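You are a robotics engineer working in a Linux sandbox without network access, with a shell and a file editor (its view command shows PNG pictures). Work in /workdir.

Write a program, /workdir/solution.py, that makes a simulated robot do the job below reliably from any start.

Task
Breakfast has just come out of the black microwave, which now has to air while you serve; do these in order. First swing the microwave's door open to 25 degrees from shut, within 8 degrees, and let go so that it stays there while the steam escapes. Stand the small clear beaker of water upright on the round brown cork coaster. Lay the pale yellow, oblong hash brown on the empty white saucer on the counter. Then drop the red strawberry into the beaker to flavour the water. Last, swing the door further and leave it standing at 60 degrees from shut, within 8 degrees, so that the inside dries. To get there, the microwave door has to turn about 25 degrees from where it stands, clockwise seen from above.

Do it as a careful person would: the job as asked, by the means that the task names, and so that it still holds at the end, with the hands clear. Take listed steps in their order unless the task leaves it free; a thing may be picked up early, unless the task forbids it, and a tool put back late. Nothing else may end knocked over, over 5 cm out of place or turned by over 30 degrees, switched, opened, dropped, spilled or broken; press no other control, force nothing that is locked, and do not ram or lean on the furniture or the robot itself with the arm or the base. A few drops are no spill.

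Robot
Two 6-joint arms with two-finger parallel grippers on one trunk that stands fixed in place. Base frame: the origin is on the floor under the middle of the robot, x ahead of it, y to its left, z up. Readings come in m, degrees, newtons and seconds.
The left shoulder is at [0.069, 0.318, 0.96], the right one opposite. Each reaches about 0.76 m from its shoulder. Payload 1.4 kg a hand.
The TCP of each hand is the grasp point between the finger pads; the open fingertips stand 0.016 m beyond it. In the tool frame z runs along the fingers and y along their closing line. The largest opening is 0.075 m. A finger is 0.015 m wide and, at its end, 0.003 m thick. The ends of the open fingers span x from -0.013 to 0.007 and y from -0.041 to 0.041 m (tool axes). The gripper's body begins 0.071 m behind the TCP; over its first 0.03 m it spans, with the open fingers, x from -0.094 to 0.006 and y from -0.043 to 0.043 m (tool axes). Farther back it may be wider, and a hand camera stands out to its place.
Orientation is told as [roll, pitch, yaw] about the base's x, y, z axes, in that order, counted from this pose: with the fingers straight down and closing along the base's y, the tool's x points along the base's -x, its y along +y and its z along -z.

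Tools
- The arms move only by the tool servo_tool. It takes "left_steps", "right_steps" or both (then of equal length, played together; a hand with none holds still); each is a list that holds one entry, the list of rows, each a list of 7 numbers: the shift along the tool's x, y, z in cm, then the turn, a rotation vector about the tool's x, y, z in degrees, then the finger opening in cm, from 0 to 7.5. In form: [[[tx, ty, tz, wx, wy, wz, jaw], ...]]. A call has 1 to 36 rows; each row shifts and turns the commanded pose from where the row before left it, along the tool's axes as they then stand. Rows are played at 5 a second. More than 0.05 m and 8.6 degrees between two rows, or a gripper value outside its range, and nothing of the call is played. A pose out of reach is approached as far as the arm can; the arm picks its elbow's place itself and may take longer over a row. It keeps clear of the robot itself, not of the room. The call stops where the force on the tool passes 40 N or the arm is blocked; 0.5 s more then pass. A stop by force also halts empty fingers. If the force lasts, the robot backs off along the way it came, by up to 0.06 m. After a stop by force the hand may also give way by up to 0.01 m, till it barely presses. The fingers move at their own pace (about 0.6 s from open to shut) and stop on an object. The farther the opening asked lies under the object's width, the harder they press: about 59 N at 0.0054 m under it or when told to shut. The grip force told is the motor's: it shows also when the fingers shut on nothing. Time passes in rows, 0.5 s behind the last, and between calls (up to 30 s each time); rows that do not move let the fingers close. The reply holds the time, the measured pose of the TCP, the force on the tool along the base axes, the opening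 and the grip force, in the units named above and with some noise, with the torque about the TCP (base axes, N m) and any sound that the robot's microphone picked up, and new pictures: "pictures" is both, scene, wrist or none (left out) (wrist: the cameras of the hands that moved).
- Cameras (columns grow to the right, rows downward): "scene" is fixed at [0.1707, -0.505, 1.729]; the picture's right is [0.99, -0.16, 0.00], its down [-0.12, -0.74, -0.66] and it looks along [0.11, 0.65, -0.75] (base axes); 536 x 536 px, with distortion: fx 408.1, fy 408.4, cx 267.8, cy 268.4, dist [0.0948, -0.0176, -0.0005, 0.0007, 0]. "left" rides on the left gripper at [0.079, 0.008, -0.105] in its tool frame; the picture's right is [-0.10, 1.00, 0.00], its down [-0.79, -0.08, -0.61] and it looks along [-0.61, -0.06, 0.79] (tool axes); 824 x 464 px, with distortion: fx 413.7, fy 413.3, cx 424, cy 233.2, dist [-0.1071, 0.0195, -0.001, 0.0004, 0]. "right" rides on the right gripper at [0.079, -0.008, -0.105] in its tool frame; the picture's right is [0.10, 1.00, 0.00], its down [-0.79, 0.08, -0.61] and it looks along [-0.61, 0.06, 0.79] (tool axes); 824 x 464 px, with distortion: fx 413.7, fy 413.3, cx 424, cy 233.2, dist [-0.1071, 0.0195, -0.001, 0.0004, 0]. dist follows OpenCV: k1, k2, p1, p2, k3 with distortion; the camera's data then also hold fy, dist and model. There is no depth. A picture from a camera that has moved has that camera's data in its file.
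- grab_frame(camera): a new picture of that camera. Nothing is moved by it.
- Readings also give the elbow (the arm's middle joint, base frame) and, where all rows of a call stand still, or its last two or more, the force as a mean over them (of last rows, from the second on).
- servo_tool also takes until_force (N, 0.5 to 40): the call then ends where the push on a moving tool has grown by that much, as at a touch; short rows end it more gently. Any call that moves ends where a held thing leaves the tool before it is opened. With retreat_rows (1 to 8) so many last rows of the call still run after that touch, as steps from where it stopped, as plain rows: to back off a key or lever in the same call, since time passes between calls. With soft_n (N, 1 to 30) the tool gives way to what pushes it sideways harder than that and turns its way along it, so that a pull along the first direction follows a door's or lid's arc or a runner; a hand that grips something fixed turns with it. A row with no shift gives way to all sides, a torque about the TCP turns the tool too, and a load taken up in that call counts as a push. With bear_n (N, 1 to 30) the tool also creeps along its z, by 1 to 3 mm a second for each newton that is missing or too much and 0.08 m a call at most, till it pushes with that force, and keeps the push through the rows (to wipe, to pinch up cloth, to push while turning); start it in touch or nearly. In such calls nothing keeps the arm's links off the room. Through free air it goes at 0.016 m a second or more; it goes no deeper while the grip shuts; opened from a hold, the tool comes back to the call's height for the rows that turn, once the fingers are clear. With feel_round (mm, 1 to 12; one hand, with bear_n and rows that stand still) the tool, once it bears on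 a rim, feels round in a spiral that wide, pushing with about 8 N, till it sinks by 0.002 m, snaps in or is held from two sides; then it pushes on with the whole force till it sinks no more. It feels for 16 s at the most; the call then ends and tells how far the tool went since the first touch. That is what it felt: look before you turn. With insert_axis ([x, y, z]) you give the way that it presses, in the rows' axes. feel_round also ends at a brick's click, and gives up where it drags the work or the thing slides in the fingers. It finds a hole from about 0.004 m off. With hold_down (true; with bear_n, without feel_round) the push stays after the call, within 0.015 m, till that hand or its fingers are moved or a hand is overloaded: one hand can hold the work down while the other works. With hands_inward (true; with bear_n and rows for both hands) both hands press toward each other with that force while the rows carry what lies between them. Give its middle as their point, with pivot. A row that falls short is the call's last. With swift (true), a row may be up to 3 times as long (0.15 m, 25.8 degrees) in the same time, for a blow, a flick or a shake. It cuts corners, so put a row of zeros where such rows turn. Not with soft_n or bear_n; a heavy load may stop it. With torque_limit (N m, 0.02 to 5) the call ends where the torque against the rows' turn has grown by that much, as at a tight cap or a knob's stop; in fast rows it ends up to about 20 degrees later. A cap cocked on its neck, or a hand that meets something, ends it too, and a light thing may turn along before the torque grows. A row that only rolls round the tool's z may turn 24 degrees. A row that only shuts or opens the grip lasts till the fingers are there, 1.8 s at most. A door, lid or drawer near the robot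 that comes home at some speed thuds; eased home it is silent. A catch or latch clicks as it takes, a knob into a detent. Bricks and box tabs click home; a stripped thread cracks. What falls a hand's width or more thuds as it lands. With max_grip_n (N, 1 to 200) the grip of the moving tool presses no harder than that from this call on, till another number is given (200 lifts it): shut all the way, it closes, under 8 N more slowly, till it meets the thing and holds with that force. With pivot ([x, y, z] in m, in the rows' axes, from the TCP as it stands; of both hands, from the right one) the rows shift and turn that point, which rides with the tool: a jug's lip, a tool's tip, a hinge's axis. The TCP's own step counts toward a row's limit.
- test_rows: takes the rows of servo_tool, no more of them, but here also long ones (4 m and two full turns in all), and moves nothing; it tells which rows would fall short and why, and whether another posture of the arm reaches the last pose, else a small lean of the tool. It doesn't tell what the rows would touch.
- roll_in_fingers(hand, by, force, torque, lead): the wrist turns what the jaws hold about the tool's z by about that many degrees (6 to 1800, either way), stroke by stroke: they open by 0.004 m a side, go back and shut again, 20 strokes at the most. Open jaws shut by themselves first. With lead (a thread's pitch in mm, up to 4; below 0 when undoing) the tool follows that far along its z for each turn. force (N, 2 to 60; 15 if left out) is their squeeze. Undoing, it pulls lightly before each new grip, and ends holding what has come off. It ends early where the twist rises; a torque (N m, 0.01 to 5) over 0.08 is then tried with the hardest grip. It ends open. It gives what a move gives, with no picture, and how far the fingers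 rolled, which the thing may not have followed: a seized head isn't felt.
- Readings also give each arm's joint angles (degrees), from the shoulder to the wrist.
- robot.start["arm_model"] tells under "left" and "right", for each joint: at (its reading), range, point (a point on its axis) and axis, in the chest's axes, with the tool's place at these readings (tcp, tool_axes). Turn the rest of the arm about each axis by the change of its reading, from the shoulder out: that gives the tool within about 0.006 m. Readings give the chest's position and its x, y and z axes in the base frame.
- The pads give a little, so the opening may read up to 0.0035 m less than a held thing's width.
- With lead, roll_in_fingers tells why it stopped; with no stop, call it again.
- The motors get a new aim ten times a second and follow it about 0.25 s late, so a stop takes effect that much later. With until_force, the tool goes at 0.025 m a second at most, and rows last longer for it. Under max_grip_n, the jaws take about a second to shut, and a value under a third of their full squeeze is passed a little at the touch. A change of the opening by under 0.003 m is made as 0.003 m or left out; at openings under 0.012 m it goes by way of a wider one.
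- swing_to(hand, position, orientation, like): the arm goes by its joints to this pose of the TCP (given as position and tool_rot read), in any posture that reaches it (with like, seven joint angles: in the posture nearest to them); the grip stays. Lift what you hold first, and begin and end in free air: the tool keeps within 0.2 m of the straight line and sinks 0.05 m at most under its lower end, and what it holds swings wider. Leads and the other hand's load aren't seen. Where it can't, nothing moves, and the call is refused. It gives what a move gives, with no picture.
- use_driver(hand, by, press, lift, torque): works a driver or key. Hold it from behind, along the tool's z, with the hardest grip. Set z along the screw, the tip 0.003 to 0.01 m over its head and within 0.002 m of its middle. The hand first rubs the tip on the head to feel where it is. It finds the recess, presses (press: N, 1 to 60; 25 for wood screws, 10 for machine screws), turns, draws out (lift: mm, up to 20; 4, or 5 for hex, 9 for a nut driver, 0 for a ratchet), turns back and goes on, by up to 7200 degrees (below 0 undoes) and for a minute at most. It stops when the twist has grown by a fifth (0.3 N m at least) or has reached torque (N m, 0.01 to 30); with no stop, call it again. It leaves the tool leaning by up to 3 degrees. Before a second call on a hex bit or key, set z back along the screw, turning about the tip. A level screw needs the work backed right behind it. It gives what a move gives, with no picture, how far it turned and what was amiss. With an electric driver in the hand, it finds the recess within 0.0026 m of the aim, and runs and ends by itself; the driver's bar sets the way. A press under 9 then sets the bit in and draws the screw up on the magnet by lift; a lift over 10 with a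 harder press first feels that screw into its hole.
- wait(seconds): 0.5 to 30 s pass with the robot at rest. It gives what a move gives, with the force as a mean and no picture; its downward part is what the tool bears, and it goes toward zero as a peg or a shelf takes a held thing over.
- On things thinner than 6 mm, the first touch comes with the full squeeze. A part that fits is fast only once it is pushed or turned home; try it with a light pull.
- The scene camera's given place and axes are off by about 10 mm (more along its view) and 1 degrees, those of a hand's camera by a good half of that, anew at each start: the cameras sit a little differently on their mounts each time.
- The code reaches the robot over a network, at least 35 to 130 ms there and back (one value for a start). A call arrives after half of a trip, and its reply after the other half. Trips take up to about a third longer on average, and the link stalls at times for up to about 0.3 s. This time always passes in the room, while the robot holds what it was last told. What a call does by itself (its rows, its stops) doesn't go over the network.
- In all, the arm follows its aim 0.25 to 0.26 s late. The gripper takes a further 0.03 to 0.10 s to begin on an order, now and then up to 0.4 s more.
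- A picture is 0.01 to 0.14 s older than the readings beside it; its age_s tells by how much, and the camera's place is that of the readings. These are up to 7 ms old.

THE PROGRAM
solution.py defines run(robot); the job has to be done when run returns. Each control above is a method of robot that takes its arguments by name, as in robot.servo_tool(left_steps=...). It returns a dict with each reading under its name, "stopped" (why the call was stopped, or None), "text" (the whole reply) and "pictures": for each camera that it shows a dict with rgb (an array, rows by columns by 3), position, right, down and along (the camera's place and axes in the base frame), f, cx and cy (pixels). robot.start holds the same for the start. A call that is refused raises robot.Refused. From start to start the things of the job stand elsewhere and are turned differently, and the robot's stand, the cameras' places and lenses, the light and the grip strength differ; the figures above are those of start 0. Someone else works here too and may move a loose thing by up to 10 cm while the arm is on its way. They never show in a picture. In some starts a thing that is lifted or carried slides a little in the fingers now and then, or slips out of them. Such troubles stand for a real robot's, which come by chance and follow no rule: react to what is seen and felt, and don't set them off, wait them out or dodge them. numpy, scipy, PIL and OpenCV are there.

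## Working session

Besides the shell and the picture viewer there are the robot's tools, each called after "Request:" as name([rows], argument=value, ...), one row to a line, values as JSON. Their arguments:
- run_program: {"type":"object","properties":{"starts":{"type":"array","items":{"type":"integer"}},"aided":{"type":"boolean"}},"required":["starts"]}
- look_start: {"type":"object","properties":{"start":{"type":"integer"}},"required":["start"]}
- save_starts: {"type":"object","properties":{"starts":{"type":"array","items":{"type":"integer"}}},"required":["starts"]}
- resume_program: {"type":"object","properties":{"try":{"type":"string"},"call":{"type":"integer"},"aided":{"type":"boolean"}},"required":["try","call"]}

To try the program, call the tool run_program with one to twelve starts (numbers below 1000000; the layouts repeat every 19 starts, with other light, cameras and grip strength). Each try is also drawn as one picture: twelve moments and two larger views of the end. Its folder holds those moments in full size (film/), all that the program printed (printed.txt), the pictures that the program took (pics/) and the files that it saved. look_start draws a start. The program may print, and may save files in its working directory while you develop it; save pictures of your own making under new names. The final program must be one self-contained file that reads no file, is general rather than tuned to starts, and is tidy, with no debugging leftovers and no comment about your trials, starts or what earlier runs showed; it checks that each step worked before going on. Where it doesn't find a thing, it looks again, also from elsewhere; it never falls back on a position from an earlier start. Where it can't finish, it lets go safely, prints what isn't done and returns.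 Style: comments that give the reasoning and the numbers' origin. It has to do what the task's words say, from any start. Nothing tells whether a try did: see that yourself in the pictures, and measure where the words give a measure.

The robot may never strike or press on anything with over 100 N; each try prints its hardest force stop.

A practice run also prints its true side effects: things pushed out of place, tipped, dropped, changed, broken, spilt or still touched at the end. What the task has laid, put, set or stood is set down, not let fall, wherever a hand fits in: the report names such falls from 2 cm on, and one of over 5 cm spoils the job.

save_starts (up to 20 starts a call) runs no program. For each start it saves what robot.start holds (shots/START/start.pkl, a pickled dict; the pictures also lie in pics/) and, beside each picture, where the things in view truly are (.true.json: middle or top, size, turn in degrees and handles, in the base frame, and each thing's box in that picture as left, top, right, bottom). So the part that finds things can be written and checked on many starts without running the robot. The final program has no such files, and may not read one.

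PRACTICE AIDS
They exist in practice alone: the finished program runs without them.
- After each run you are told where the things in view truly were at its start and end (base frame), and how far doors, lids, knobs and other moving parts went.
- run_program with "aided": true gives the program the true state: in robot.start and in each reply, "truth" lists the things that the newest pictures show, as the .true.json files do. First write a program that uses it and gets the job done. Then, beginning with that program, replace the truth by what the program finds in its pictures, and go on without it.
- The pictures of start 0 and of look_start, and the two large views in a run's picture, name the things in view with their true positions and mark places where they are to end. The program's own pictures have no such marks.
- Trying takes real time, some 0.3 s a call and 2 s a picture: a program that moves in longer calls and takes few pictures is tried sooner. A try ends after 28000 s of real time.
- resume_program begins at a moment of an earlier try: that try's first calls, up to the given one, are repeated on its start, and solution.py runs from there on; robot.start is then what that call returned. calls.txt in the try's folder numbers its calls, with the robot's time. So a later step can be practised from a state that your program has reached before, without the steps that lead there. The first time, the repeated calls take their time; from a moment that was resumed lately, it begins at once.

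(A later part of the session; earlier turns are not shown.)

```bash
cd /workdir && cat src/f_job.py
```

```text
# ---------------------------------------------------------------------------------- job

@dataclass
class Grip:
    """How a thing is taken and where it goes."""
    pinch: tuple  # the point of the tool that comes to lie over the thing's origin,
    height: float  # this high, or as much higher as keeps the fingertips off the counter
    width: float  # the opening on the thing
    opening: float  # the opening on the way to it
    release: float  # and to let it go
    force: float
    hover: float  # from this far back the fingertips pass over it
    onto: Shape  # what it is put on or in
    rest: float  # the height of its foot over the counter when it is let go
    tips: float  # the least height of the fingertips over that
    above: float  # how much higher it arrives, to clear the rim of its goal
    # The holds to choose from, the best of each first: the hand's heading from the thing's,
    # a skew added to that, tilt, lean, and a shift along the thing.
    turns: tuple
    skews: tuple
    tilts: tuple
    leans: tuple = (0,)
    shifts: tuple = (0,)


TIP_CLEARANCE = 0.003  # of the fingertips over the counter: twice the error left after looking
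GRIPS = {
    # Held well above its centre of mass, the beaker hangs upright by itself.
    BEAKER: Grip(pinch=(0, 0, 0), height=0.056, width=0.059, opening=WIDE_OPEN, release=WIDE_OPEN,
                 force=15, hover=0.075, onto=COASTER, rest=COASTER.height, tips=0, above=0.035,
                 turns=tuple(range(0, 360, 12)), skews=(0,), tilts=(30, 20, 10, 40, 48)),
    # Soft food keeps a dent from 7 N on. Both are taken across, where they are widest.
    HASH_BROWN: Grip(pinch=(0, 0, 0.010), height=0.008, width=0.054, opening=0.068, release=0.063,
                     force=2.2, hover=0.036, onto=SAUCER, rest=IN_SAUCER, tips=0, above=0.025,
                     turns=(0, 180), skews=(0, 8, -8, 16, -16),
                     tilts=(10, 0, 5, 15, 20, 25, 30, 38, 46, -5, -10, -20),
                     leans=(0, 6, -6), shifts=(0, 0.01, -0.01)),
    # Fingertips that open inside the beaker would wedge in it, so they stay above its rim.
    STRAWBERRY: Grip(pinch=(-0.002, 0, 0.006), height=0.0155, width=0.033, opening=0.055, release=0.041,
                     force=1.5, hover=0.045, onto=BEAKER, rest=COASTER.height + BEAKER.height,
                     tips=0.011, above=0.016,
                     turns=(0, 180), skews=(0, 12, -12, 24, -24, 36, -36),
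                     tilts=(10, 0, 20, 30, 40, 48, -10), leans=(0, 10, -10, 18, -18)),
}

# Poses (x, y, z, heading, tilt) in front of the counter and 0.2 m above it. From the first
# ones the cameras see the whole worktop and the microwave; at the others an arm waits.
SURVEY = {"left": ((0.24, 0.42, 1.05, 25, 33), (0.25, 0.36, 1.05, 12, 28), (0.25, 0.32, 1.04, 0, 16),
                   (0.28, 0.20, 1.05, -10, 14), (0.28, 0.05, 1.05, -30, 16)),
          "right": ((0.28, -0.15, 1.05, 20, 14), (0.28, 0.0, 1.05, 30, 20), (0.28, -0.02, 1.04, 0, 22))}
PARKING = {"left": ((0.24, 0.31, 1.04, 0, 18), (0.24, 0.25, 1.05, -15, 18)),
           "right": ((0.24, -0.26, 1.04, 10, 18), (0.24, -0.21, 1.05, 20, 18))}
HANDLE_OPENING, HANDLE_FORCE = 0.042, 40  # the catch may take up to 40 N
HANDLE_RELEASE = 0.027  # a finger that opened farther might nudge the door behind the bar
# From this height the fingers clear the beaker, wherever it may have been put.
SEARCH_HEIGHT = 0.125
AWKWARD = 7  # the cost of a hold that leaves only about 0.007 of room
ATTEMPTS = 8


def listed(poses):
    return [(np.array(pose[:3]), hand_axes(*pose[3:])) for pose in poses]


def tips_above(pose, opening, height):
    """The tool poses, raised if need be to keep the fingertips at this height."""
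    corners = block([-0.005, -opening / 2, 0.016], [0.007, opening / 2, 0.016])
    lowest = pose[0][..., 2] + (pose[1][..., 2, :] @ corners.T).min(axis=-1)
    return pose[0] + np.multiply.outer(np.maximum(height - lowest, 0), UP), pose[1]


def cheapest(cost, count):
    """Indices of the count lowest finite costs."""
    order = np.argsort(cost)[:count]
    return order[np.isfinite(cost[order])]


class Job:
    def __init__(self, robot):
        self.world = Map()
        self.room = Room(self.world)
        self.left, self.right = self.hands = [Hand(robot, name, self.room) for name in ("left", "right")]
        self.left.other, self.right.other = self.right, self.left
        self.tried = []  # the tool poses of the holds begun in the present step

    def repetition(self, poses):
        """A cost that makes a second attempt differ from the first, if another hold is as good."""
        return sum(1.5 * np.exp(-(way_length(tried, poses) / 0.04) ** 2) for tried in self.tried)

    # -------------------------------------------------------------------------- looking

    def look(self, hand, shot=None):
        """Takes a picture and updates the map and the pose of what the hand holds."""
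        read, picture, gap = shot or hand.photograph()
        view = self.world.open_view(hand.side, read, hand.mount, picture, gap)
        if hand.load:
            self.check_load(hand, view)
        self.world.take_in(view)
        if self.room.clutter and not hand.load and view.matched:
            self.room.clutter.carve(view)
        return view

    def survey(self):
        """Finds the cameras' mounts, the things, the microwave and the clutter."""
        for hand in self.hands:
            hand.set_jaw(WIDE_OPEN)
            hand.move(raised(hand.pose, max(0.97 - hand.pose[0][2], 0)), step=TRAVEL)
        self.park(self.right)
        views = []
        for hand in self.hands:
            shots = []
            for pose in listed(SURVEY[hand.name]):
                hand.travel([pose])
                shots.append(hand.photograph())
            for pose in listed(PARKING[hand.name]) + listed(SURVEY[hand.name]):
                if hand.find_mount(shots):
                    break
                hand.travel([(pose[0] + [0.04, 0, 0], pose[1])])  # more counter behind the tips
                shots.append(hand.photograph())
            views += [self.look(hand, shot) for shot in shots]
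            self.park(hand)
        # The early pictures carve the clutter with what is known of the arms' errors by now.
        self.room.clutter = Clutter(self.world)
        state = self.world.state.copy()
        for slots in self.world.arm_slots.values():
            state[slots[-6:]] = 0
        for view in views:
            view.camera = view.camera_at(state)
            self.room.clutter.carve(view)
        return True

    def park(self, hand):
        spots = listed(PARKING[hand.name])
        if min(way_length(hand.pose, spot) for spot in spots) > 0.03:
            hand.travel(spots)

    def nearest_hand(self, point):
        return min(self.hands, key=lambda hand: norm((hand.pose[0] - point)[:2]) - 0.5 * hand.side * point[1])

    def viewpoints(self, hand, point, tilts):
        """Reachable poses, the best first, that point the fingers at the point from afar."""
        heading, tilt, distance = grid(range(-100, 101, 20), tilts, (0.13, 0.16, 0.2))
        axes = hand_axes(heading, tilt)
        position = point - distance[:, None] * axes[..., 2]
        cost = hand.strain(position, axes) + 3 * way_length(hand.pose, (position, axes))
        cost += 0.04 * abs(tilt - tilts[0])  # the first tilt shows most, which outweighs the way
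        return [(position[index], axes[index]) for index in cheapest(cost, 60)]

    def inspect(self, hand, point, found, tilts=(0, 15, 30), views=3):
        """Looks at the point from different sides till found() holds."""
        self.park(hand.other)
        poses = self.viewpoints(hand, point, tilts)
        for _ in range(views):
            if not poses:
                break
            taken = poses[hand.travel(poses[:6])]
            self.look(hand)
            if found():
                return True
            poses = [pose for pose in poses if norm(turn_between(pose[1], taken[1])) > 0.55]
        return False

    def find(self, thing):
        """Makes sure that the map holds the thing, searching the worktop if it doesn't."""
        if thing.located:
            return
        for hand in self.hands:
            hand.rise(SEARCH_HEIGHT)
        last = self.world.place(thing.shape)
        if last[:2].any() and self.inspect(self.nearest_hand(last), last, lambda: thing.located):
            return
        for hand in self.hands:
            self.park(hand.other)
            for shift, swing in ((0, 0), (0.04, 12)):  # the fingers hide other parts the second time
                for position, axes in listed(SURVEY[hand.name]):
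                    try:
                        hand.travel([(position + [shift, 0, 0], about_z(swing) @ axes)])
                    except Trouble:
                        continue
                    self.look(hand)
                    if thing.located:
                        return
        raise Trouble(f"the {thing.name} is nowhere to be seen")

    # ------------------------------------------------------------------------- the door

    def handle_poses(self, angle, aside, tilt, height):
        """Tool poses on the handle; aside is 0 when facing the door, 90 from its free edge."""
        hinge, _ = self.world.pose(OVEN)
        heading = self.world.heading(self.world.oven) - angle
        position = hinge + about_z(heading) @ HANDLE_AT + np.multiply.outer(height, UP)
        return position, hand_axes(heading + aside, tilt)

    def door_plans(self, hand, target):
        """Ways to hold the handle from the door's angle to the target, the best first."""
        aside, slide, tilt, height = grid(range(-20, 111, 10), range(-30, 31, 15),
                                          (55, 65, 75, 85), (0.14, 0.17, 0.195))
        # The round bar lets the hand slide about it, but the less the better.
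        cost = (slide / 30) ** 2 + ((tilt - 80) / 40) ** 2
        start = self.world.door_angle
        if start < 5:  # the catch is pulled open best from straight in front
            cost += (aside / 50) ** 2
        cost += self.repetition(self.handle_poses(np.full(len(cost), start), aside, tilt, height))
        for share, back in ((0, 0), (1, 0), (0.5, 0), (0, 0.06), (1, 0.05)):
            live = np.isfinite(cost)
            angle = start + share * (target - start)
            poses = self.handle_poses(np.full(live.sum(), angle), (aside + share * slide)[live],
                                      tilt[live], height[live])
            cost[live] += 0.4 * hand.strain(*backed_off(poses, back), gap=HANDLE_OPENING,
                                            without=[HANDLE], door_angles=angle)
        return [(aside[i], slide[i], tilt[i], height[i]) for i in cheapest(cost, 8)]

    def see_door(self, hand):
        oven = self.world.oven
        self.find(oven)
        if not oven.fresh:
            position, axes = self.world.pose(HANDLE)
            if not self.inspect(hand, position + axes @ HANDLE_AT + 0.14 * UP,
                                lambda: oven.fresh, tilts=(60, 45, 75)):
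                self.world.doubt_door(self.world.door_angle, 15)
                raise Trouble("the door's handle is not where it should be")

    def pull_door(self, hand, target):
        world = self.world
        plans = self.door_plans(hand, target)
        if not plans:  # no one hold lasts all the way; the next attempt goes on from half way
            target = (world.door_angle + target) / 2
            plans = self.door_plans(hand, target)
        self.park(hand.other)
        hand.set_jaw(WIDE_OPEN, max_grip_n=HANDLE_FORCE)
        aside, slide, tilt, height = plans[hand.travel(
            [backed_off(self.handle_poses(world.door_angle, plan[0], *plan[2:]), 0.06) for plan in plans])]
        self.tried.append(self.handle_poses(world.door_angle, aside, tilt, height))
        self.look(hand)
        if not world.oven.fresh:
            # While it is shut, the oven can be searched for afresh.
            world.oven.known = world.door_doubt() > 0
            hand.move(backed_off(hand.pose, 0.05))
            raise Trouble("the door's handle is not in front of the hand")
        hand.set_jaw(HANDLE_OPENING)
        start = world.door_angle
        on_handle = self.handle_poses(start, aside, tilt, height)
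        hand.move(backed_off(on_handle, 0.025))
        hand.settle(0.002)
        try:
            hand.move(on_handle, until_force=TOUCH_FORCE)
            hand.set_jaw(0)
            if not 0.008 < hand.gap < 0.02:
                raise Trouble("the fingers missed the door's handle")
            shares = np.linspace(0, 1, int(abs(target - start) / 1.2) + 3)
            shares = 0.5 - 0.5 * np.cos(np.pi * shares)
            arc = self.handle_poses(start + shares * (target - start), aside + shares * slide,
                                    np.full(len(shares), tilt), np.full(len(shares), height))
            hand.play(*world.read_pose(hand.side, *arc))
        finally:
            # The door stands where the hand is now, unless the bar slipped out on the way.
            hinge, axes = world.pose(OVEN)
            reach = (hand.pose[0] - hinge) @ axes
            angle = np.degrees(np.arctan2(-reach[0], -reach[1]) - np.arctan2(-HANDLE_AT[0], -HANDLE_AT[1]))
            world.doubt_door(max(angle, 0), 2 if hand.gap > 0.008 else 15)
            hand.set_jaw(HANDLE_RELEASE if hand.jaw == 0 else hand.jaw)
            hand.move(backed_off(hand.pose, 0.05))
            hand.set_jaw(WIDE_OPEN)
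        self.look(hand)

    def swing_door(self, target):
        """One attempt; True once the door is seen to stand within 4 of the 8 degrees allowed."""
        hand = self.left
        self.find(self.world.oven)
        if abs(self.world.door_angle - target) > 4:
            self.pull_door(hand, target)
        self.see_door(hand)
        return abs(self.world.door_angle - target) <= 4

    # ------------------------------------------------------------------ the loose things

    def grasp_poses(self, shape, turns, skews, tilts, leans, shifts):
        grip = GRIPS[shape]
        place, turned = self.world.pose(shape)
        axes = hand_axes(heading_of(turned) + turns + skews, tilts, leans)
        position = place + np.multiply.outer(shifts, turned[:, 0]) + grip.height * UP - axes @ grip.pinch
        return tips_above((position, axes), grip.opening, place[2] + TIP_CLEARANCE)

    def load_after(self, shape, plan, pose):
        """How the thing lies in fingers that shut at the pose: centred and square to them."""
        turns, _, tilts, _, _ = plan
        position = (self.world.place(shape) - pose[0]) @ pose[1] * [1, 0, 1]
        return shape, position, hand_axes(turns, tilts).T

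    def goal_of(self, shape):
        """Where the thing's foot is to be when it is let go."""
        grip = GRIPS[shape]
        return self.world.place(grip.onto) * [1, 1, 0] + (self.world.level + grip.rest) * UP

    @staticmethod
< truncated lines 296-320 >
...the grasps that allow a good release too, the best first."""
        grip, plans = GRIPS[shape], []
        holds = np.array(grid(grip.turns, grip.skews, grip.tilts, grip.leans, grip.shifts))
        _, skews, tilts, leans, shifts = holds
        poses = self.grasp_poses(shape, *holds)
        around = dict(gap=grip.opening, without=[shape, *self.under(self.world.place(shape))])
        for hand in self.hands:
            across = ramp(-hand.side * self.world.place(shape)[1], 0, 0.4)  # into the other arm's half
            cost = ((tilts - grip.tilts[0]) / 30) ** 2 + 4 * across + self.repetition(poses)
            # The farthest skew, lean and shift each cost about as much as 0.015 less clearance;
            # but skewed fingers would twist the wide hash brown.
            for values, weight in ((skews, 16 if shape is HASH_BROWN else 2.5), (leans, 1.5), (shifts, 1.0)):
                cost += weight * (values / max(abs(values).max(), 1e-9)) ** 2
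            for weight, pose in ((1, poses), (0.3, raised(poses, 0.02)),
                                 (0.3, backed_off(poses, grip.hover))):
                live = np.isfinite(cost)
                cost[live] += weight * hand.strain(pose[0][live], pose[1][live], **around)
            for index in cheapest(cost, 30):
                pose = poses[0][index], poses[1][index]
                load = self.load_after(shape, holds[:, index], pose)
                total = cost[index] + self.release_plans(hand, load, self.goal_of(shape), pose[1])[2].min()
                if np.isfinite(total):
                    plans.append((total, hand, holds[:, index]))
        return sorted(plans, key=lambda plan: plan[0])

    def choose_holds(self, shape):
        """The hand that is to take the thing, and its best holds."""
        thing, place = self.world.things[shape], self.world.place(shape)
        for hand in self.hands:  # the plans count on the idle arm being out of the way
            if hand.pose[0][1] * hand.side < 0.2:
                self.park(hand)
        plans = self.grasp_plans(shape)

        def easy():
            plans[:] = self.grasp_plans(shape) if thing.known else []
            return not thing.known or plans and plans[0][0] < AWKWARD

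        # Pictures from above carve away what only seems to be in the way.
        if not plans or plans[0][0] > AWKWARD and not self.tried:
            self.inspect(self.nearest_hand(place), place, easy)
        if not plans:
            thing.known = thing.fresh  # what doesn't show from nearby is searched for anew
            raise Trouble(f"no hand can take the {shape.name} where it was")
        taker = plans[0][1]
        return taker, [hold for _, hand, hold in plans if hand is taker][:6]

    def under(self, point):
        """The things that the point lies on or in."""
        return [thing.shape for thing in self.world.standing()
                if point[2] > self.world.level + 0.002
                and norm((point - self.world.place(thing.shape))[:2]) < thing.shape.radius]

    def pick_up(self, shape):
        """Takes the thing and returns the hand; looks twice on the way, for it may be moved."""
        world, grip, thing = self.world, GRIPS[shape], self.world.things[shape]
        hand, plans = self.choose_holds(shape)
        self.park(hand.other)
        holds = [self.grasp_poses(shape, *plan) for plan in plans]
        try:
            plan = plans[hand.travel([backed_off(hold, grip.hover) for hold in holds])]
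        except Trouble:
            self.tried += holds
            raise
        hand.set_jaw(grip.opening, max_grip_n=NO_GRIP_LIMIT)
        planned = grasp = self.grasp_poses(shape, *plan)
        self.tried.append(grasp)
        try:
            for back, allowed in ((grip.hover / 2, 0.012), (0, 0.005), (0, 0.004)):
                self.look(hand)
                if not (thing.fresh if allowed > 0.004 else thing.known):
                    thing.known = False
                    raise Trouble(f"the {shape.name} is not in front of the hand")
                planned, grasp = grasp, self.grasp_poses(shape, *plan)
                if norm(grasp[0] - planned[0]) > allowed or norm(turn_between(grasp[1], planned[1])) > 0.2:
                    raise Trouble(f"the {shape.name} has been moved")
                goal = backed_off(grasp, back)
                hand.move(goal, until_force=TOUCH_FORCE)
                hand.settle()
            load = self.load_after(shape, plan, hand.pose)
            if shape is BEAKER:
                hand.grasp_firmly(grip.force)
            else:
                hand.grasp_gently(grip.width, grip.force)
            if not grip.width - 0.009 < hand.gap < grip.width + 0.012:
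                raise Trouble(f"the fingers did not close on the {shape.name}")
        except Trouble as trouble:
            if isinstance(trouble, Blocked):  # holds like this one are the last to be tried again
                self.tried += [grasp] * 4
            hand.set_jaw(grip.opening)
            depth = (planned[0] - hand.pose[0]) @ hand.pose[1][:, 2]
            hand.move(backed_off(hand.pose, max(grip.hover - depth, 0)))
            hand.set_jaw(WIDE_OPEN)
            raise
        hand.load = load
        thing.held = thing.handled = True
        return hand

    def check_load(self, hand, view):
        """Measures how the load lies in the fingers, and hides it from the map."""
        shape, position, axes = hand.load
        tcp, tool = hand.pose
        if shape is BEAKER:
            position, axes = hanging_beaker(view, tcp, tool, position, axes)
        else:
            position, axes = hanging_food(view, tcp, tool, *hand.load)
        hand.load = shape, position, axes
        outline = view.cover(shape.points @ (tool @ axes).T + tcp + tool @ position)
        view.free = view.free * (1 - cv2.dilate(outline, np.ones((7, 7))))

    def holds(self, hand):
        return hand.gap > GRIPS[hand.load[0]].width - 0.012

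    def look_with_load(self, hand):
        if self.holds(hand):
            self.look(hand)
        if not self.holds(hand):
            raise Trouble(f"the {hand.load[0].name} slipped out of the fingers")

    def unload(self, hand, spread):
        """Enters the load in the map where it is now, or under there."""
        shape, position, axes = hand.load
        tcp, tool = hand.pose
        thing, place = self.world.things[shape], tcp + tool @ position
        self.world.put(thing, place, heading_of(tool @ axes), spread)
        thing.lift, thing.fresh, hand.load = self.world.lift_at(shape, place), False, None

    def let_go(self, hand, release):
        """Lowers the load to the release pose, opens and draws back."""
        shape = hand.load[0]
        grip = GRIPS[shape]
        hand.move(raised(release, 0.008))
        hand.settle()
        # 3 mm too low, which the soft joints take up, so that it rests before it is let go.
        # But pushed up in the pads, the hash brown would make the fingers shut further.
        hand.move(raised(release, 0 if shape is HASH_BROWN else -0.003), step=0.004)
        self.unload(hand, 0.008)
        hand.set_jaw(grip.release)
        hand.sag = np.zeros(6)
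        hand.move(backed_off(release, grip.hover))
        hand.set_jaw(WIDE_OPEN)
        if hand.gap < WIDE_OPEN - 0.005:  # the fingers are wedged in the beaker: put it back
            hand.move(raised(release, -0.003), step=0.004)
            hand.set_jaw(0.015, max_grip_n=NO_GRIP_LIMIT)
            hand.move(raised(release, grip.hover))
            hand.set_jaw(WIDE_OPEN)

    def carry(self, hand, goal):
        """Brings the load over the goal, and returns its turn and pitch there."""
        turns, pitches, cost = self.release_plans(hand, hand.load, goal, hand.pose[1])
        plans = [(turns[index], pitches[index]) for index in cheapest(cost, 6)]
        above = GRIPS[hand.load[0]].above
        plan = plans[hand.travel([raised(self.release_poses(hand.load, goal, *plan), above)
                                  for plan in plans])]
        hand.settle(0.003)
        self.look_with_load(hand)
        return plan

    def look_around(self, hand, thing):
        """Looks for the thing past the load, which is kept level, from farther back."""
        position, axes = hand.pose
        behind = axes @ [1, 0, -1] * [1, 1, 0]  # the camera's side
        behind /= norm(behind)
        for back, swing in ((0.05, 25), (0.05, -25), (0.11, 25), (0.11, -25)):
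            turned = about_z(swing)
            goal = position + back * turned @ behind + 0.02 * UP, turned @ axes
            if np.isfinite(hand.strain(goal[0][None], goal[1][None])[0]) and hand.route(goal):
                hand.travel([goal])
                self.look_with_load(hand)
                if thing.fresh:
                    return
        raise Trouble(f"the {thing.name} is not to be seen past the {hand.load[0].name}")

    def set_down(self, hand):
        """Carries the load to its goal, makes sure that this is still there, and lets go."""
        shape = hand.load[0]
        onto = self.world.things[GRIPS[shape].onto]
        hand.move(raised(hand.pose, max(GRIPS[shape].above, 0.025)))
        hand.settle(0.004, allowed=2 * MOVE_ERROR)  # the joints give under the new weight
        self.look_with_load(hand)
        just_seen = False  # from beside it, for the load may hide it from straight above
        for _ in range(5):
            try:
                if onto.known:
                    plan = self.carry(hand, self.goal_of(shape))
                    release = self.release_poses(hand.load, self.goal_of(shape), *plan)
                    way = release[0] - hand.pose[0]
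                if not (onto.fresh or onto.known and just_seen):
                    self.look_around(hand, onto)
                    just_seen = True
                elif norm(way[:2]) < 0.012 and way[2] < -0.008:  # the rest is straight down
                    return self.let_go(hand, release)
            except Blocked:  # the load may have slid down and touched early
                if not hand.load:
                    return
                self.tried.append(hand.pose)
                self.look_with_load(hand)
        raise Trouble(f"the {onto.name} is not under the hand")

    def put_aside(self, hand, origin):
        """Sets the load down where it was taken from or, if that is no longer free, nearby."""
        world, shape = self.world, hand.load[0]
        x, y = grid(np.arange(0.34, 0.5, 0.02), np.arange(-0.2, 0.3, 0.02))
        spots = np.stack([x, y, world.level + 0 * x], axis=-1)
        spots = spots[self.room.distance(spots + 0.003 * UP, [], world.door_angle)[0] > shape.radius + 0.02]
        for spot in [origin, *spots[np.argsort(norm(spots - origin))[:6]]]:
            try:
                plan = self.carry(hand, spot)
                return self.let_go(hand, self.release_poses(hand.load, spot, *plan))
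            except Trouble:
                if not hand.load or not self.holds(hand):
                    return

    def recover(self, hand, origin):
        """After trouble with a load: empties the hand and looks where the thing is now."""
        thing = self.world.things[hand.load[0]]
        hand.set_jaw(0)  # shuts on nothing if the load is gone
        if self.holds(hand):
            self.put_aside(hand, origin)
        if hand.load and not self.holds(hand):
            self.unload(hand, 0.02)
            hand.rise(SEARCH_HEIGHT)
            hand.set_jaw(WIDE_OPEN)
        if not hand.load:
            self.confirm(hand, thing)

    def confirm(self, hand, thing):
        """Looks at a thing that has left the fingers till it is seen, wherever that is."""
        place = self.world.place(thing.shape)
        if thing.shape is STRAWBERRY:  # it lies in the beaker, or else has to be found anew
            thing.known = False

        def found():
            return thing.fresh or thing.held

        self.look(hand)
        if not found() and not self.inspect(hand, place, found):
            thing.known = False

    def at_goal(self, shape):
        world, thing = self.world, self.world.things[shape]
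        if shape is STRAWBERRY:
            return thing.held
        # The beaker's foot is wholly on the coaster up to 0.021 from the middle.
        return thing.known and norm((world.place(shape) - self.goal_of(shape))[:2]) < 0.018

    def serve(self, shape):
        """One attempt; True once the thing is seen at its goal."""
        for thing in self.world.things.values():
            self.find(thing)
        if self.at_goal(shape):
            return True
        origin = self.world.place(shape)
        hand = self.pick_up(shape)
        try:
            self.set_down(hand)
        except Trouble:
            if hand.load:
                self.recover(hand, origin)
            raise
        self.confirm(hand, self.world.things[shape])
        return self.at_goal(shape)

    # ------------------------------------------------------------------------ the whole

    def put_back(self):
        """Serves again what has since been seen away from its goal."""
        return all(self.serve(shape) for shape in (BEAKER, HASH_BROWN)
                   if self.world.things[shape].known and not self.at_goal(shape))

    def attempt(self, step):
        self.tried = []
        for _ in range(ATTEMPTS):
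            try:
                if step():
                    return True
            except Trouble as trouble:
                print("Trouble:", trouble)
                if any(hand.load for hand in self.hands):
                    return False
        return False

    def finish(self):
        """Leaves the hands open and clear of everything."""
        for hand in self.hands:
            try:
                if hand.load:  # no planned way was left, so it is lowered till it rests
                    tcp, tool = hand.pose
                    foot = (tcp + tool @ hand.load[1])[2] - self.world.level
                    try:
                        hand.move(raised(hand.pose, -foot), step=0.004, until_force=TOUCH_FORCE)
                    finally:
                        self.unload(hand, 0.02)
                        hand.set_jaw(WIDE_OPEN)
                hand.rise(SEARCH_HEIGHT)
            except Trouble as trouble:
                print("Trouble:", trouble)


def run(robot):
    job = Job(robot)
    steps = [("the look round", job.survey),
             ("the door at 25 degrees", lambda: job.swing_door(25)),
             ("the beaker on the coaster", lambda: job.serve(BEAKER)),
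             ("the hash brown on the saucer", lambda: job.serve(HASH_BROWN)),
             ("the strawberry in the beaker", lambda: job.put_back() and job.serve(STRAWBERRY)),
             ("the door at 60 degrees", lambda: job.put_back() and job.swing_door(60))]
    for index, (name, step) in enumerate(steps):
        if not job.attempt(step):
            print("Not done:", ", ".join(name for name, _ in steps[index:]))
            break
    job.finish()
```

```bash
cd /workdir && sed -n 294,322p src/f_job.py; cat src/e_hand.py
```

```text
    @staticmethod
    def release_poses(load, goal, turns, pitches):
        """Tool poses that have the load level and centred at the goal, turned and pitched."""
        shape, position, axes = load
        middle = (shape.points.min(axis=0) + shape.points.max(axis=0)) / 2
        tool = about_z(turns) @ axes.T @ about_y(pitches)
        pose = goal + middle[2] * UP - tool @ (position + axes @ middle), tool
        return tips_above(pose, GRIPS[shape].release, goal[2] + GRIPS[shape].tips)

    def release_plans(self, hand, load, goal, now):
        """Turns, pitches and their costs for letting the load go; now: the tool's axes."""
        shape = load[0]
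        grip = GRIPS[shape]
        rolled = shape is STRAWBERRY and goal[2] > self.world.level + 0.03  # it may drop in any way up
        swing, pitches = grid(range(-140, 141, 10), (0, -15, 15, -30, 30) if rolled else (0,))
        turns = heading_of(now @ load[2]) + swing
        poses = self.release_poses(load, goal, turns, pitches)
        cost = 0.5 * (swing / 60) ** 2 + 0.3 * (pitches / 15) ** 2 + self.repetition(poses)
        around = dict(gap=grip.release, without=[shape, *self.under(goal)])
        cost += hand.strain(*poses, load=load_spheres(*load), **around)
        for pose in (raised(poses, grip.above), backed_off(poses, grip.hover)):
            cost += 0.3 * hand.strain(*pose, load=np.zeros((0, 4)), **around)
        return turns, pitches, cost

    def grasp_plans(self, shape):
        """Cost, hand and hold of the grasps that allow a good release too, the best first."""
        grip, plans = GRIPS[shape], []
        holds = np.array(grid(grip.turns, grip.skews, grip.tilts, grip.leans, grip.shifts))
# ------------------------------------------------------------------------------- motion

WIDE_OPEN = 0.075
NO_GRIP_LIMIT = 200
# Step lengths for one row (0.2 s); a row turns 1 degree for each 4 mm of these.
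TRAVEL, CARRY, CREEP = 0.028, 0.014, 0.008
TURN_LENGTH = 0.004
LONGEST_ROW = 0.034  # 8.5 degrees, just within the servo's limit
# Room kept on the way, where the arm trails its command and cuts corners.
TRAVEL_CLEARANCE = 0.022
# The joints' friction shows as up to about 15 N, so only more than that is a touch.
TOUCH_FORCE = 22.0
MOVE_ERROR = 0.013  # the soft joints leave a free move up to about a centimetre off its goal
BEAKER_SLIDE = 0.015  # how far the smooth beaker may sink in the fingers between two looks
# Friction stops each joint about this many degrees short of its aim, whichever way it goes.
JOINT_DRAG = np.array([0.22, 0.42, 0.36, 0.38, 0.34, 0.32])


def way_length(start, end):
    return np.maximum(norm(end[0] - start[0]),
                      TURN_LENGTH * np.degrees(norm(turn_between(start[1], end[1]))))


class Hand:
    """One arm. Its methods take true poses and turn them into readings with the map."""

    def __init__(self, robot, name, room):
        self.robot, self.name, self.room, self.world = robot, name, room, room.world
        self.side = 1 if name == "left" else -1
        self.other = None
        self.note(robot.start)
        self.start_afresh()
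        self.jaw = self.gap
        self.mount = None  # the camera's position and axes in the tool
        self.load = None  # the held shape, and its position and axes in the tool
        self.trail = None  # the poses of the last move
        self.random = np.random.default_rng(0)

    def start_afresh(self):
        """At the start and after a stop, the servo's aim is taken to be where the tool is."""
        self.wanted = self.read  # what the tool should read after the rows so far
        self.aim = self.read  # where these rows have put the servo's aim, to get it there
        self.drift = np.zeros(6)  # the way (-1 to 1) that each joint has last been going
        self.sag = np.zeros(6)  # degrees by which the aim has to lead, apart from friction

    def note(self, reply):
        angles = reply[self.name + "_tool_rot"]
        self.read = (np.array(reply[self.name + "_position"], float),
                     Rotation.from_euler("xyz", angles, degrees=True).as_matrix() @ FINGERS_DOWN)
        self.gap = float(np.clip(reply[self.name + "_finger_gap"], 0, WIDE_OPEN))
        self.grip_force = reply[self.name + "_grip_force"]

    @property
    def pose(self):
        return self.world.true_pose(self.side, *self.read)

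    def load_spheres(self):
        if not self.load:
            return np.zeros((0, 4))
        shape, position, axes = self.load
        # The beaker's foot must not catch on anything if it slides down on the way.
        sunk = position - BEAKER_SLIDE * (shape is BEAKER) * axes[:, 2]
        return np.concatenate([load_spheres(*self.load), load_spheres(shape, sunk, axes)[:12]])

    def spheres(self):
        position, axes = self.pose
        return arm_spheres(self.side, position[None], axes[None], self.gap, self.load_spheres())

    def joints(self, position, axes):
        return joints_for(self.side, *self.world.read_pose(self.side, position, axes))

    # ------------------------------------------------------------------------- the servo

    def send(self, rows, **options):
        """Plays rows of shifts (cm) and turns; raises Blocked if a move is stopped."""
        rows = [[*map(float, row), 100 * float(self.jaw)] for row in rows]
        try:
            reply = self.robot.servo_tool(**{self.name + "_steps": [rows]}, **options)
        except self.robot.Refused as refusal:
            self.start_afresh()
            raise Trouble(f"the {self.name} arm refused a move: {refusal}")
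        self.note(reply)
        self.other.note(reply)
        # A row that falls short ends the call like a stop, but only the text says so.
        stopped = reply["stopped"] or "out of reach" in reply["text"] and "it fell short"
        if stopped:
            self.start_afresh()
            if np.any(np.array(rows)[:, :6]):
                raise Blocked(f"the {self.name} arm was stopped: {stopped}")
        return reply

    def play(self, positions, axes, **options):
        """Goes through these read poses, one a row, with the aim ahead by what the joints lag."""
        before = joints_for(self.side, self.wanted[0][None], self.wanted[1][None])
        joints = off_the_stops(self.side, joints_for(self.side, positions, axes), 1.5)
        end = Chain(self.side, joints[-1])
        self.wanted = end.tcp[0], end.axes[0]
        for row, change in enumerate(np.diff(joints, axis=0, prepend=before)):
            self.drift = np.clip(self.drift + change / JOINT_DRAG, -1, 1)
            joints[row] += JOINT_DRAG * self.drift + self.sag
        chain, rows = Chain(self.side, off_the_stops(self.side, joints, 0.6)), []
        for aim in zip(chain.tcp, chain.axes):
            parts = int(way_length(self.aim, aim) / LONGEST_ROW) + 1
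            for position, turned in zip(*straight(self.aim, aim, np.arange(1, parts + 1) / parts)):
                back = self.aim[1].T
                rows.append([*(100 * back @ (position - self.aim[0])),
                             *np.degrees(back @ turn_between(self.aim[1], turned))])
                self.aim = position, turned
        for first in range(0, len(rows), 36):
            self.send(rows[first:first + 36], **options)

    def move(self, *waypoints, step=CREEP, **options):
        """Goes straight from each waypoint to the next, easing in and out over two rows."""
        start = self.world.true_pose(self.side, *self.wanted)
        legs = [straight(start, start, [0])]
        for goal in waypoints:
            count = int(np.ceil(way_length(start, goal) / step)) + 2
            speeds = np.minimum(np.minimum(np.arange(1, count + 1), np.arange(count, 0, -1)), 3)
            legs.append(straight(start, goal, np.cumsum(speeds) / speeds.sum()))
            start = goal
        self.trail = joined(legs)
        self.play(*self.world.read_pose(self.side, *joined(legs[1:])), **options)

    def check_arrival(self, allowed):
        """A hand that stays this far off its goal lies on something, too lightly to show
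        through the friction. Then it goes back by 0.025 along the way it came."""
        if norm(self.read[0] - self.wanted[0]) > allowed:
            positions, axes = self.trail
            apart = norm(positions - self.pose[0])
            index = max(np.flatnonzero(apart[:np.argmin(apart)] > 0.025), default=0)
            self.wanted, self.sag = self.read, np.zeros(6)
            self.move((positions[index], axes[index]))
            raise Blocked(f"something holds the {self.name} hand back")

    def settle(self, within=0.0015, allowed=MOVE_ERROR):
        """Leads the soft joints on till the tool reads what it should; for free air only."""
        for _ in range(4):
            self.check_arrival(allowed)
            if max(norm(self.read[0] - self.wanted[0]), way_length(self.read, self.wanted) / 1.5) < within:
                return
            wanted, read = joints_for(self.side, *map(np.array, zip(self.wanted, self.read)))
            missing = wanted - read
            self.drift = np.clip(self.drift + 1.5 * missing / JOINT_DRAG, -1, 1)
            self.sag += 0.6 * missing
            self.sag /= max(abs(self.sag).max() / 1.5, 1)  # no load here bends a joint further
            self.play(self.wanted[0][None], self.wanted[1][None])
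        self.check_arrival(allowed / 2)

    def set_jaw(self, opening, **options):
        """Opens or shuts the fingers, and waits till they are at rest."""
        self.jaw = opening
        for _ in range(4):
            before = self.gap
            self.send(np.zeros((2, 6)), **options)
            if abs(self.gap - before) < 0.0006 or abs(self.gap - opening) < 0.0015:
                return

    def grasp_firmly(self, force):
        """Shuts the fingers with this force; two seconds of rows let them get there."""
        self.jaw = 0
        self.send(np.zeros((10, 6)), max_grip_n=force)

    def grasp_gently(self, width, force):
        """Shuts the fingers on soft food of about this width.

        Told to shut with a small force, they may run on for some millimetres after the touch,
        and at about 3 N a millimetre that makes a dent. So they are sent to ever smaller
        openings, 0.6 mm at a time, each by way of a wider one since they make no step under
        3 mm. Once they press, a limit below that force keeps them where they are.
        """
        self.set_jaw(width + 0.009)
        opening = self.jaw = width + 0.003
        self.send(np.zeros((3, 6)), max_grip_n=force)
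        while self.grip_force < force and opening > width - 0.011:
            opening = min(opening - 0.0002, self.gap - 0.0006)
            for jaw in (opening + 0.006, opening):
                self.jaw = jaw
                self.send(np.zeros((1, 6)), max_grip_n=NO_GRIP_LIMIT)
        self.jaw = 0
        self.send(np.zeros((2, 6)), max_grip_n=max(0.7 * force, 1))

    def photograph(self):
        """The read pose, the picture and the opening; the still row lets the hand come to rest."""
        picture = self.send(np.zeros((1, 6)), pictures="wrist")["pictures"][self.name]
        return self.read, picture, self.gap

    def find_mount(self, shots):
        """Corrects the camera's given place on the hand by where it sees the fingertips."""
        (position, axes), picture, gap = shots[0]
        given = (axes.T @ (picture["position"] - position),
                 axes.T @ np.stack([picture[key] for key in ("right", "down", "along")], axis=-1))
        self.mount = given
        found = [View(picture, gap).fingertips(given) for _, picture, gap in shots]
        found = [pixels for pixels in found if pixels is not None]
        if not found:
            return False
        tips = (FINGERTIP + [0, gap / 2, 0]) * [[1, -1, 1], [1, 1, 1]]
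        view = View(picture, gap)

        def mount(change):  # in units of the mount's stated error, 5 mm and 0.6 degrees
            return given[0] + 0.005 * change[3:], turn(0.01 * change[:3]) @ given[1]

        def misfit(change):
            off = view.project(tips, mount(change)) - np.median(found, axis=0)
            return np.concatenate([off.ravel() / 0.5, change])

        self.mount = mount(least_squares(misfit, np.zeros(6)).x)
        return True

    # ---------------------------------------------------------------------------- paths

    def strain(self, position, axes, **surroundings):
        """A cost for each pose, infinite if it is out of reach or in something."""
        room = joint_room(self.joints(position, axes))
        cost = np.full(len(position), np.inf)
        reached = room > 0
        if np.ndim(surroundings.get("door_angles")):
            surroundings["door_angles"] = surroundings["door_angles"][reached]
        if reached.any():
            clearance = self.room.clearance(self, position[reached], axes[reached], **surroundings)
            cost[reached] = (2 * ramp(room[reached], 14, 0) ** 2
                             + 10 * ((0.03 - np.minimum(clearance, 0.03)) / 0.03) ** 3
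                             + np.where(clearance < -0.003, np.inf, 0))
        return cost

    def squeeze(self, waypoints):
        """By how much (m) the way falls short of the room wanted: at worst, and summed up."""
        legs = [straight(start, end, np.linspace(0, 1, 2 + int(way_length(start, end) / 0.008)))
                for start, end in zip(waypoints, waypoints[1:])]
        position, axes = joined(legs)
        joints = self.joints(position, axes)
        room = joint_room(joints)
        # A degree beyond a joint's limit, or of a sudden swing of a joint, counts as 0.01 m.
        overreach = 0.01 * (np.maximum(min(room[0], 0) - 0.3 - room, 0)
                            + np.maximum(abs(np.gradient(joints, axis=0)).max(axis=1) - 12, 0))
        clearance = self.room.clearance(self, position, axes)
        # Close to an end, the way need not be much freer than that end itself.
        gone = np.append(0, np.cumsum(way_length((position[:-1], axes[:-1]), (position[1:], axes[1:]))))
        wanted = np.minimum(clearance[0] + 0.1 * gone, clearance[-1] + 0.1 * (gone[-1] - gone))
        wanted = np.minimum(wanted - 0.003, TRAVEL_CLEARANCE)
        short = np.maximum(wanted - clearance, 0) + overreach
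        # Half of the room wanted is the least that will do.
        return (short - np.maximum(wanted, 0.004) / 2).max(), short.sum()

    def route(self, goal):
        """The waypoints of a free way to the goal, the simplest first; None if there is none."""
        start = self.pose
        options = [[]]
        for rise in (0, 0.015, 0.03, 0.05, 0.08, 0.12):
            top = max(start[0][2], goal[0][2]) + rise
            up, over = raised(start, top - start[0][2]), raised(goal, top - goal[0][2])
            options += [[up], [over], [up, over]]
        if not self.load:
            options += [[backed_off(start, back), backed_off(goal, on)]
                        for back in (0, 0.05, 0.1) for on in (0, 0.05, 0.1)]
        tried = []
        for vias in options:
            tried.append((*self.squeeze([start, *vias, goal]), vias))
            if tried[-1][1] == 0:
                return [via for via in vias
                        if min(way_length(via, start), way_length(via, goal)) > 0.001] + [goal]
        # Otherwise three waypoints are moved about at random, and what frees the way is kept.
        # Water may only be turned about the vertical.
        tipping = 0 if self.load and self.load[0] is BEAKER else 0.6
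        lowest = min(start[0][2], goal[0][2])
        vias = list(zip(*straight(start, goal, [0.2, 0.5, 0.8])))
        best = (*self.squeeze([start, *vias, goal]), vias)
        for _ in range(700):
            size = self.random.choice([0.005, 0.015, 0.04])
            shift = self.random.normal(0, size, 3)
            turned = turn(self.random.normal(0, size * 6, 3) * [tipping, tipping, 1])
            chosen = self.random.random(3) < 0.5
            vias = [(np.maximum(via[0] + shift, [-1, -1, lowest]), turned @ via[1]) if moved else via
                    for via, moved in zip(best[2], chosen)]
            best = min(best, (*self.squeeze([start, *vias, goal]), vias), key=lambda way: way[1])
            if best[1] == 0:
                break
        worst, _, vias = min(tried + [best], key=lambda way: way[0])
        return vias + [goal] if worst <= 0 else None

    def rise(self, height):
        """Goes up to this height over the counter, and back if need be, as far as is free."""
        start = self.pose
        missing = self.world.level + height - start[0][2]
        if missing < 0.005:
            return
        back = -start[0] * [1, 1, 0] / norm(start[0][:2])
        for share in (1, 0.6, 0.3):
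            for slope in (0, 0.5, 1):
                goal = start[0] + share * missing * (UP + slope * back), start[1]
                if self.squeeze([start, goal])[0] <= 0:
                    return self.move(goal, step=CARRY)

    def travel(self, goals):
        """Goes to the first of the goals to which there is a way, and returns its index."""
        for index, goal in enumerate(goals):
            waypoints = self.route(goal)
            if waypoints:
                self.move(*waypoints, step=CARRY if self.load else TRAVEL)
                self.check_arrival(MOVE_ERROR)
                return index
        raise Trouble(f"there is no free way for the {self.name} arm")
```

```bash
cd /workdir && cat src/d_room.py
```

```text
# ---------------------------------------------------------------------------- obstacles

class Clutter:
    """The unknown things on the counter: a block from which each picture carves what it
    shows to be empty, namely the whole line of sight to every pixel of bare counter."""
    STEP = 0.005
    CORNER = np.array([0.33, -0.40, 0.0])  # z counts from the counter
    SIZE = (90, 146, 56)  # up to x = 0.78, to the microwave's side, and 0.28 high

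    def __init__(self, world):
        self.world = world
        self.heights = np.full(self.SIZE[:2], self.SIZE[2])  # in steps
        self.black = np.ones(self.SIZE, bool)  # cells that every picture has shown black
        self.solid = np.ones(self.SIZE, bool)
        self.field = None

    def centres(self, cells):
        return self.CORNER + (cells + 0.5) * self.STEP + self.world.level * UP

    def empty_out(self, cells):
        """Things stand on the counter, so a column ends at its lowest empty cell."""
        self.black[tuple(cells.T)] = False
        np.minimum.at(self.heights, tuple(cells[:, :2].T), cells[:, 2])

    def carve(self, view):
        world = self.world
        light, red, blue = view.channels
        shade = np.clip(light, -0.9, 0.15)
        bare = (light > -1.1) & (abs(red + 0.13 * shade) < 0.09) & (abs(blue - 0.17 * shade) < 0.09)
        # An erosion by about 2 mm removes speckles, and allows for the error of the camera's place.
        patch = np.ones((2 * round(0.55 / max(view.camera[0][2] - world.level, 0.1)) + 1,) * 2)
        bare = cv2.erode(bare.astype(np.uint8), patch) * view.free
        # Stone can have the counter's colour, but it is mottled: its brightness curves both ways
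        # at once, by 90 and more on this scale, where edges and shadows stay under 55.
        soft = cv2.GaussianBlur(light, (0, 0), len(patch) / 5)
        xx, yy, xy = (cv2.Sobel(soft, -1, *orders) for orders in ((2, 0), (0, 2), (1, 1)))
        mottle = np.minimum(25 * patch.size * np.sqrt(abs(xx * yy - xy ** 2)), 255)
        bare *= cv2.medianBlur(mottle.astype(np.uint8), 3 * len(patch)) < 62
        if world.things[BEAKER] in world.standing():  # its milky wall has that colour too
            bare *= 1 - view.cover(world.points(BEAKER))
        # Black is what is dark over a wide patch, unlike the stripes of the wooden boards.
        lit = ndimage.grey_closing(cv2.medianBlur((light > -1.8).astype(np.uint8), 5), 3 * len(patch))
        lit = cv2.erode(lit, patch) * view.free
        # The line of sight to a known thing is empty as far as that thing, and so is its foot.
        empty_to = np.where(bare, 9.0, 0.0).astype(np.float32)
        floor = np.argwhere(self.solid[..., :1])
        spots = self.centres(floor)[:, :2]
        for thing in world.standing():
            corners = world.points(thing.shape)
            if thing.fresh and view.depth(corners).min() > 0.03:
                empty_to = np.maximum(empty_to, view.cover(corners) * view.free
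                                      * np.float32(np.median(view.depth(corners))))
            foot = cv2.convexHull(corners[:, :2].astype(np.float32))
            for index in np.flatnonzero(norm(spots - corners[:, :2].mean(axis=0)) < 0.08):
                if cv2.pointPolygonTest(foot, tuple(spots[index]), True) > -0.006:
                    self.empty_out(floor[[index]])
        for cells in np.array_split(np.argwhere(self.solid), 16):  # in portions, to save memory
            points = self.centres(cells)
            column, row = np.round(view.project(points)).astype(int).T
            depth = view.depth(points)
            inside = ((column >= 0) & (column < view.size[0]) & (row >= 0) & (row < view.size[1])
                      & (depth > 0.03))
            cells, pixels = cells[inside], (row[inside], column[inside])
            self.black[tuple(cells.T)] &= lit[pixels] == 0
            self.empty_out(cells[depth[inside] < empty_to[pixels]])
        heights = ndimage.grey_opening(self.heights, 3)  # no thing is thinner than 3 steps
        # But the black coffee dripper overhangs its foot, by up to 9 steps at its rim, 24 steps up.
        for level in range(self.SIZE[2]):
            aside = ndimage.distance_transform_edt(heights <= level) if heights.max() > level else np.inf
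            self.solid[..., level] &= aside <= min(level / 2, 9) * (level < 24) * self.black[..., level]
        self.field = None

    def distance(self, points):
        if self.field is None:
            # Before a black background an overhang comes out too wide, so it counts as 2 steps less.
            solid = ndimage.grey_opening(self.solid, (3, 3, 1))
            self.field = (np.minimum(ndimage.distance_transform_edt(np.cumprod(solid, axis=2) == 0),
                                     ndimage.distance_transform_edt(~solid) + 2) - 0.5) * self.STEP
        cells = (points - self.CORNER - self.world.level * UP) / self.STEP - 0.5
        within = np.clip(cells, 0, np.array(self.SIZE) - 1)
        inner = ndimage.map_coordinates(self.field, np.moveaxis(within, -1, 0), order=1)
        return np.where(inner > 0, np.hypot(inner, norm(cells - within) * self.STEP),
                        inner + norm(cells - within) * self.STEP)


def box_distance(points, low, high):
    beyond = np.maximum(np.subtract(low, points), np.subtract(points, high))
    return norm(np.maximum(beyond, 0)) + np.minimum(beyond.max(axis=-1), 0)


def post_distance(points, foot, radius, height):
    """Distance to an upright cylinder."""
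    offset = points - foot
    return box_distance(np.stack([norm(offset[..., :2]), offset[..., 2]], axis=-1),
                        [-1, 0], [radius, height])


# The kitchen in the microwave's axes (low and high corner), measured in the scene pictures.
FURNITURE = (
    OVEN_BOX,
    ([-0.023, -0.462, 0.14], [0.0, -0.42, 0.184]),  # the microwave's dial
    ([0.05, -2.0, 0.37], [1.0, 1.0, 2.0]),  # wall cabinet
    ([-0.08, -2.0, 0.26], [1.0, -1.15, 2.0]),  # shelf in the right corner
    ([-0.14, 0.0, 0.0], [1.0, 1.0, 0.16]),  # what stands left of the microwave
    ([-2.0, 0.12, -1.0], [1.0, 1.0, 2.0]),  # left wall
    ([-2.0, -0.6, -1.0], [-0.60, 1.0, 0.36]),  # stove and kettle behind the left arm
)
COUNTER_BOX = ([-0.185, -2.0, -1.0], [1.0, 1.0, 0.0])
BEAKER_MARGIN = 0.01  # a touch on its rim tips it, so it gets room for all errors together
# The robot's own stand (base frame): the plate under the arms and the camera mast.
ROBOT_STAND = (([-0.3, -0.5, 0.0], [0.13, 0.5, 0.9]), ([-0.03, -0.03, 0.0], [0.03, 0.03, 2.0]))

# The hand as spheres (x, y, z, radius) in tool axes, from the given sizes and from pictures.
# A finger's sections: z, far edge x (the near edge is at 0.007) and thickness.
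FINGER_SECTIONS = ((0.0145, -0.005, 0.003), (0.007, -0.011, 0.005), (-0.003, -0.019, 0.007),
                   (-0.012, -0.026, 0.009), (-0.021, -0.035, 0.012), (-0.031, -0.045, 0.016),
                   (-0.042, -0.059, 0.020), (-0.053, -0.077, 0.023))
FINGER_SPHERES = np.array([[x, thick / 2, z, thick / 2] for z, far, thick in FINGER_SECTIONS
                           for x in (0.007 - thick / 2, far + thick / 2)]
                          + [[x, 0.013, -0.064, 0.013] for x in (-0.035, -0.083)]  # its base
                          + [[x, 0.021, -0.062, 0.006] for x in (0.002, -0.089)])  # and outer corners
BODY_SPHERES = np.array([[x, y, -0.082, 0.022] for x in (-0.075, -0.044, -0.013) for y in (-0.024, 0.024)]
                        + [[-0.044, 0, -0.125, 0.036], [-0.044, 0, -0.166, 0.036],  # wrist motors
                           [0.02, 0, -0.12, 0.022], [0.055, 0, -0.12, 0.022], [0.091, 0, -0.118, 0.029]])


def arm_spheres(side, position, axes, gap, load=np.zeros((0, 4))):
    """Centres (one row of them per pose) and radii of the load, the hand and the arm."""
    finger = FINGER_SPHERES + [0, gap / 2, 0, 0]
    tool = np.concatenate([load, finger, finger * [1, -1, 1, 1], BODY_SPHERES])
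    chain = Chain(side, joints_for(side, position, axes))
    links = [(chain.wrist - 0.06 * chain.flap, 0.04), (chain.knuckle, 0.04)]
    links += [(chain.knuckle + share * (chain.bend - chain.knuckle), 0.036) for share in (0.2, 0.4, 0.6, 0.8)]
    links += [(chain.elbow + share * (chain.shoulder - chain.elbow), 0.045) for share in np.linspace(0, 1, 5)]
    centres = np.concatenate([position[:, None] + tool[:, :3] @ np.swapaxes(axes, 1, 2),
                              np.stack([centre for centre, _ in links], axis=1)], axis=1)
    return centres, np.concatenate([tool[:, 3], [radius for _, radius in links]])


def load_spheres(shape, position, axes):
    """A held thing at this pose in the tool, as small spheres on its surface."""
    points = shape.points[::max(len(shape.points) // 24, 1)] @ axes.T + position
    if shape is BEAKER:  # its points are two rings, so the wall between them is added
        points = np.concatenate([points, (points[:12] + points[12:]) / 2])
    return np.concatenate([points, np.full((len(points), 1), 0.001)], axis=1)


class Room:
    """Answers how far an arm is from everything that it must not touch."""
    # Before the microwave is found, it is taken to stand as near as the arms have room for.
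    NEAREST_OVEN = (np.array([0.42, 0.80, COUNTER_HEIGHT]), np.eye(3))

    def __init__(self, world):
        self.world = world
        self.clutter = None

    def distance(self, points, without, door_angles):
        world = self.world
        hinge, axes = world.pose(OVEN) if world.oven.known else self.NEAREST_OVEN
        local = (points - hinge) @ axes
        parts = [box_distance(local, *box) for box in FURNITURE]
        on_door = local @ about_z(-door_angles)
        parts.append(box_distance(on_door, *DOOR_BOX))
        if HANDLE not in without:
            parts.append(post_distance(on_door, HANDLE_AT + HANDLE_FOOT * UP, HANDLE_RADIUS,
                                       HANDLE_TOP - HANDLE_FOOT))
        for thing in world.standing():
            if thing.shape not in without:
                shape = thing.shape
                position, turned = world.pose(shape)
                if shape is HASH_BROWN:
                    parts.append(box_distance((points - position) @ turned,
                                              shape.points.min(axis=0), shape.points.max(axis=0)))
                else:
                    parts.append(post_distance(points, position, shape.radius, shape.height)
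                                 - BEAKER_MARGIN * (shape is BEAKER))
        # Before the survey, anything as tall as the beaker may stand anywhere on the counter.
        parts.append(self.clutter.distance(points) if self.clutter else
                     box_distance(local, COUNTER_BOX[0], [1.0, 1.0, BEAKER.height]))
        return np.min(parts, axis=0), box_distance(local, *COUNTER_BOX)

    def clearance(self, hand, position, axes, gap=None, load=None, without=(), door_angles=None):
        """The least distance for each tool pose.

        The fingers and their load are meant to come close to the counter, so for them it
        counts as 0.015 farther away than it is, as long as they are above it.
        """
        load = hand.load_spheres() if load is None else load
        centres, radii = arm_spheres(hand.side, position, axes, hand.gap if gap is None else gap, load)
        door_angles = self.world.door_angle if door_angles is None else door_angles
        others, counter = self.distance(centres, without, door_angles)
        counter = counter - radii
        gripping = len(load) + 2 * len(FINGER_SPHERES)
        counter[:, :gripping] += 0.015 * (counter[:, :gripping] > -0.004)
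        parts = [others - radii, counter]
        # The robot itself: its stand, the other arm, and the hand against its own upper arm.
        parts += [box_distance(centres[:, :-2], *box) - radii[:-2] for box in ROBOT_STAND]
        other_centres, other_radii = hand.other.spheres()
        thick = other_radii > 0.01
        parts += [norm(centres - centre) - radii - radius - 0.02
                  for centre, radius in zip(other_centres[0, thick], other_radii[thick])]
        parts += [norm(centres[:, :-11] - centres[:, link, None]) - radii[:-11] - radii[link]
                  for link in (-1, -2, -3, -4)]
        return np.min([part.min(axis=1) for part in parts], axis=0)
```

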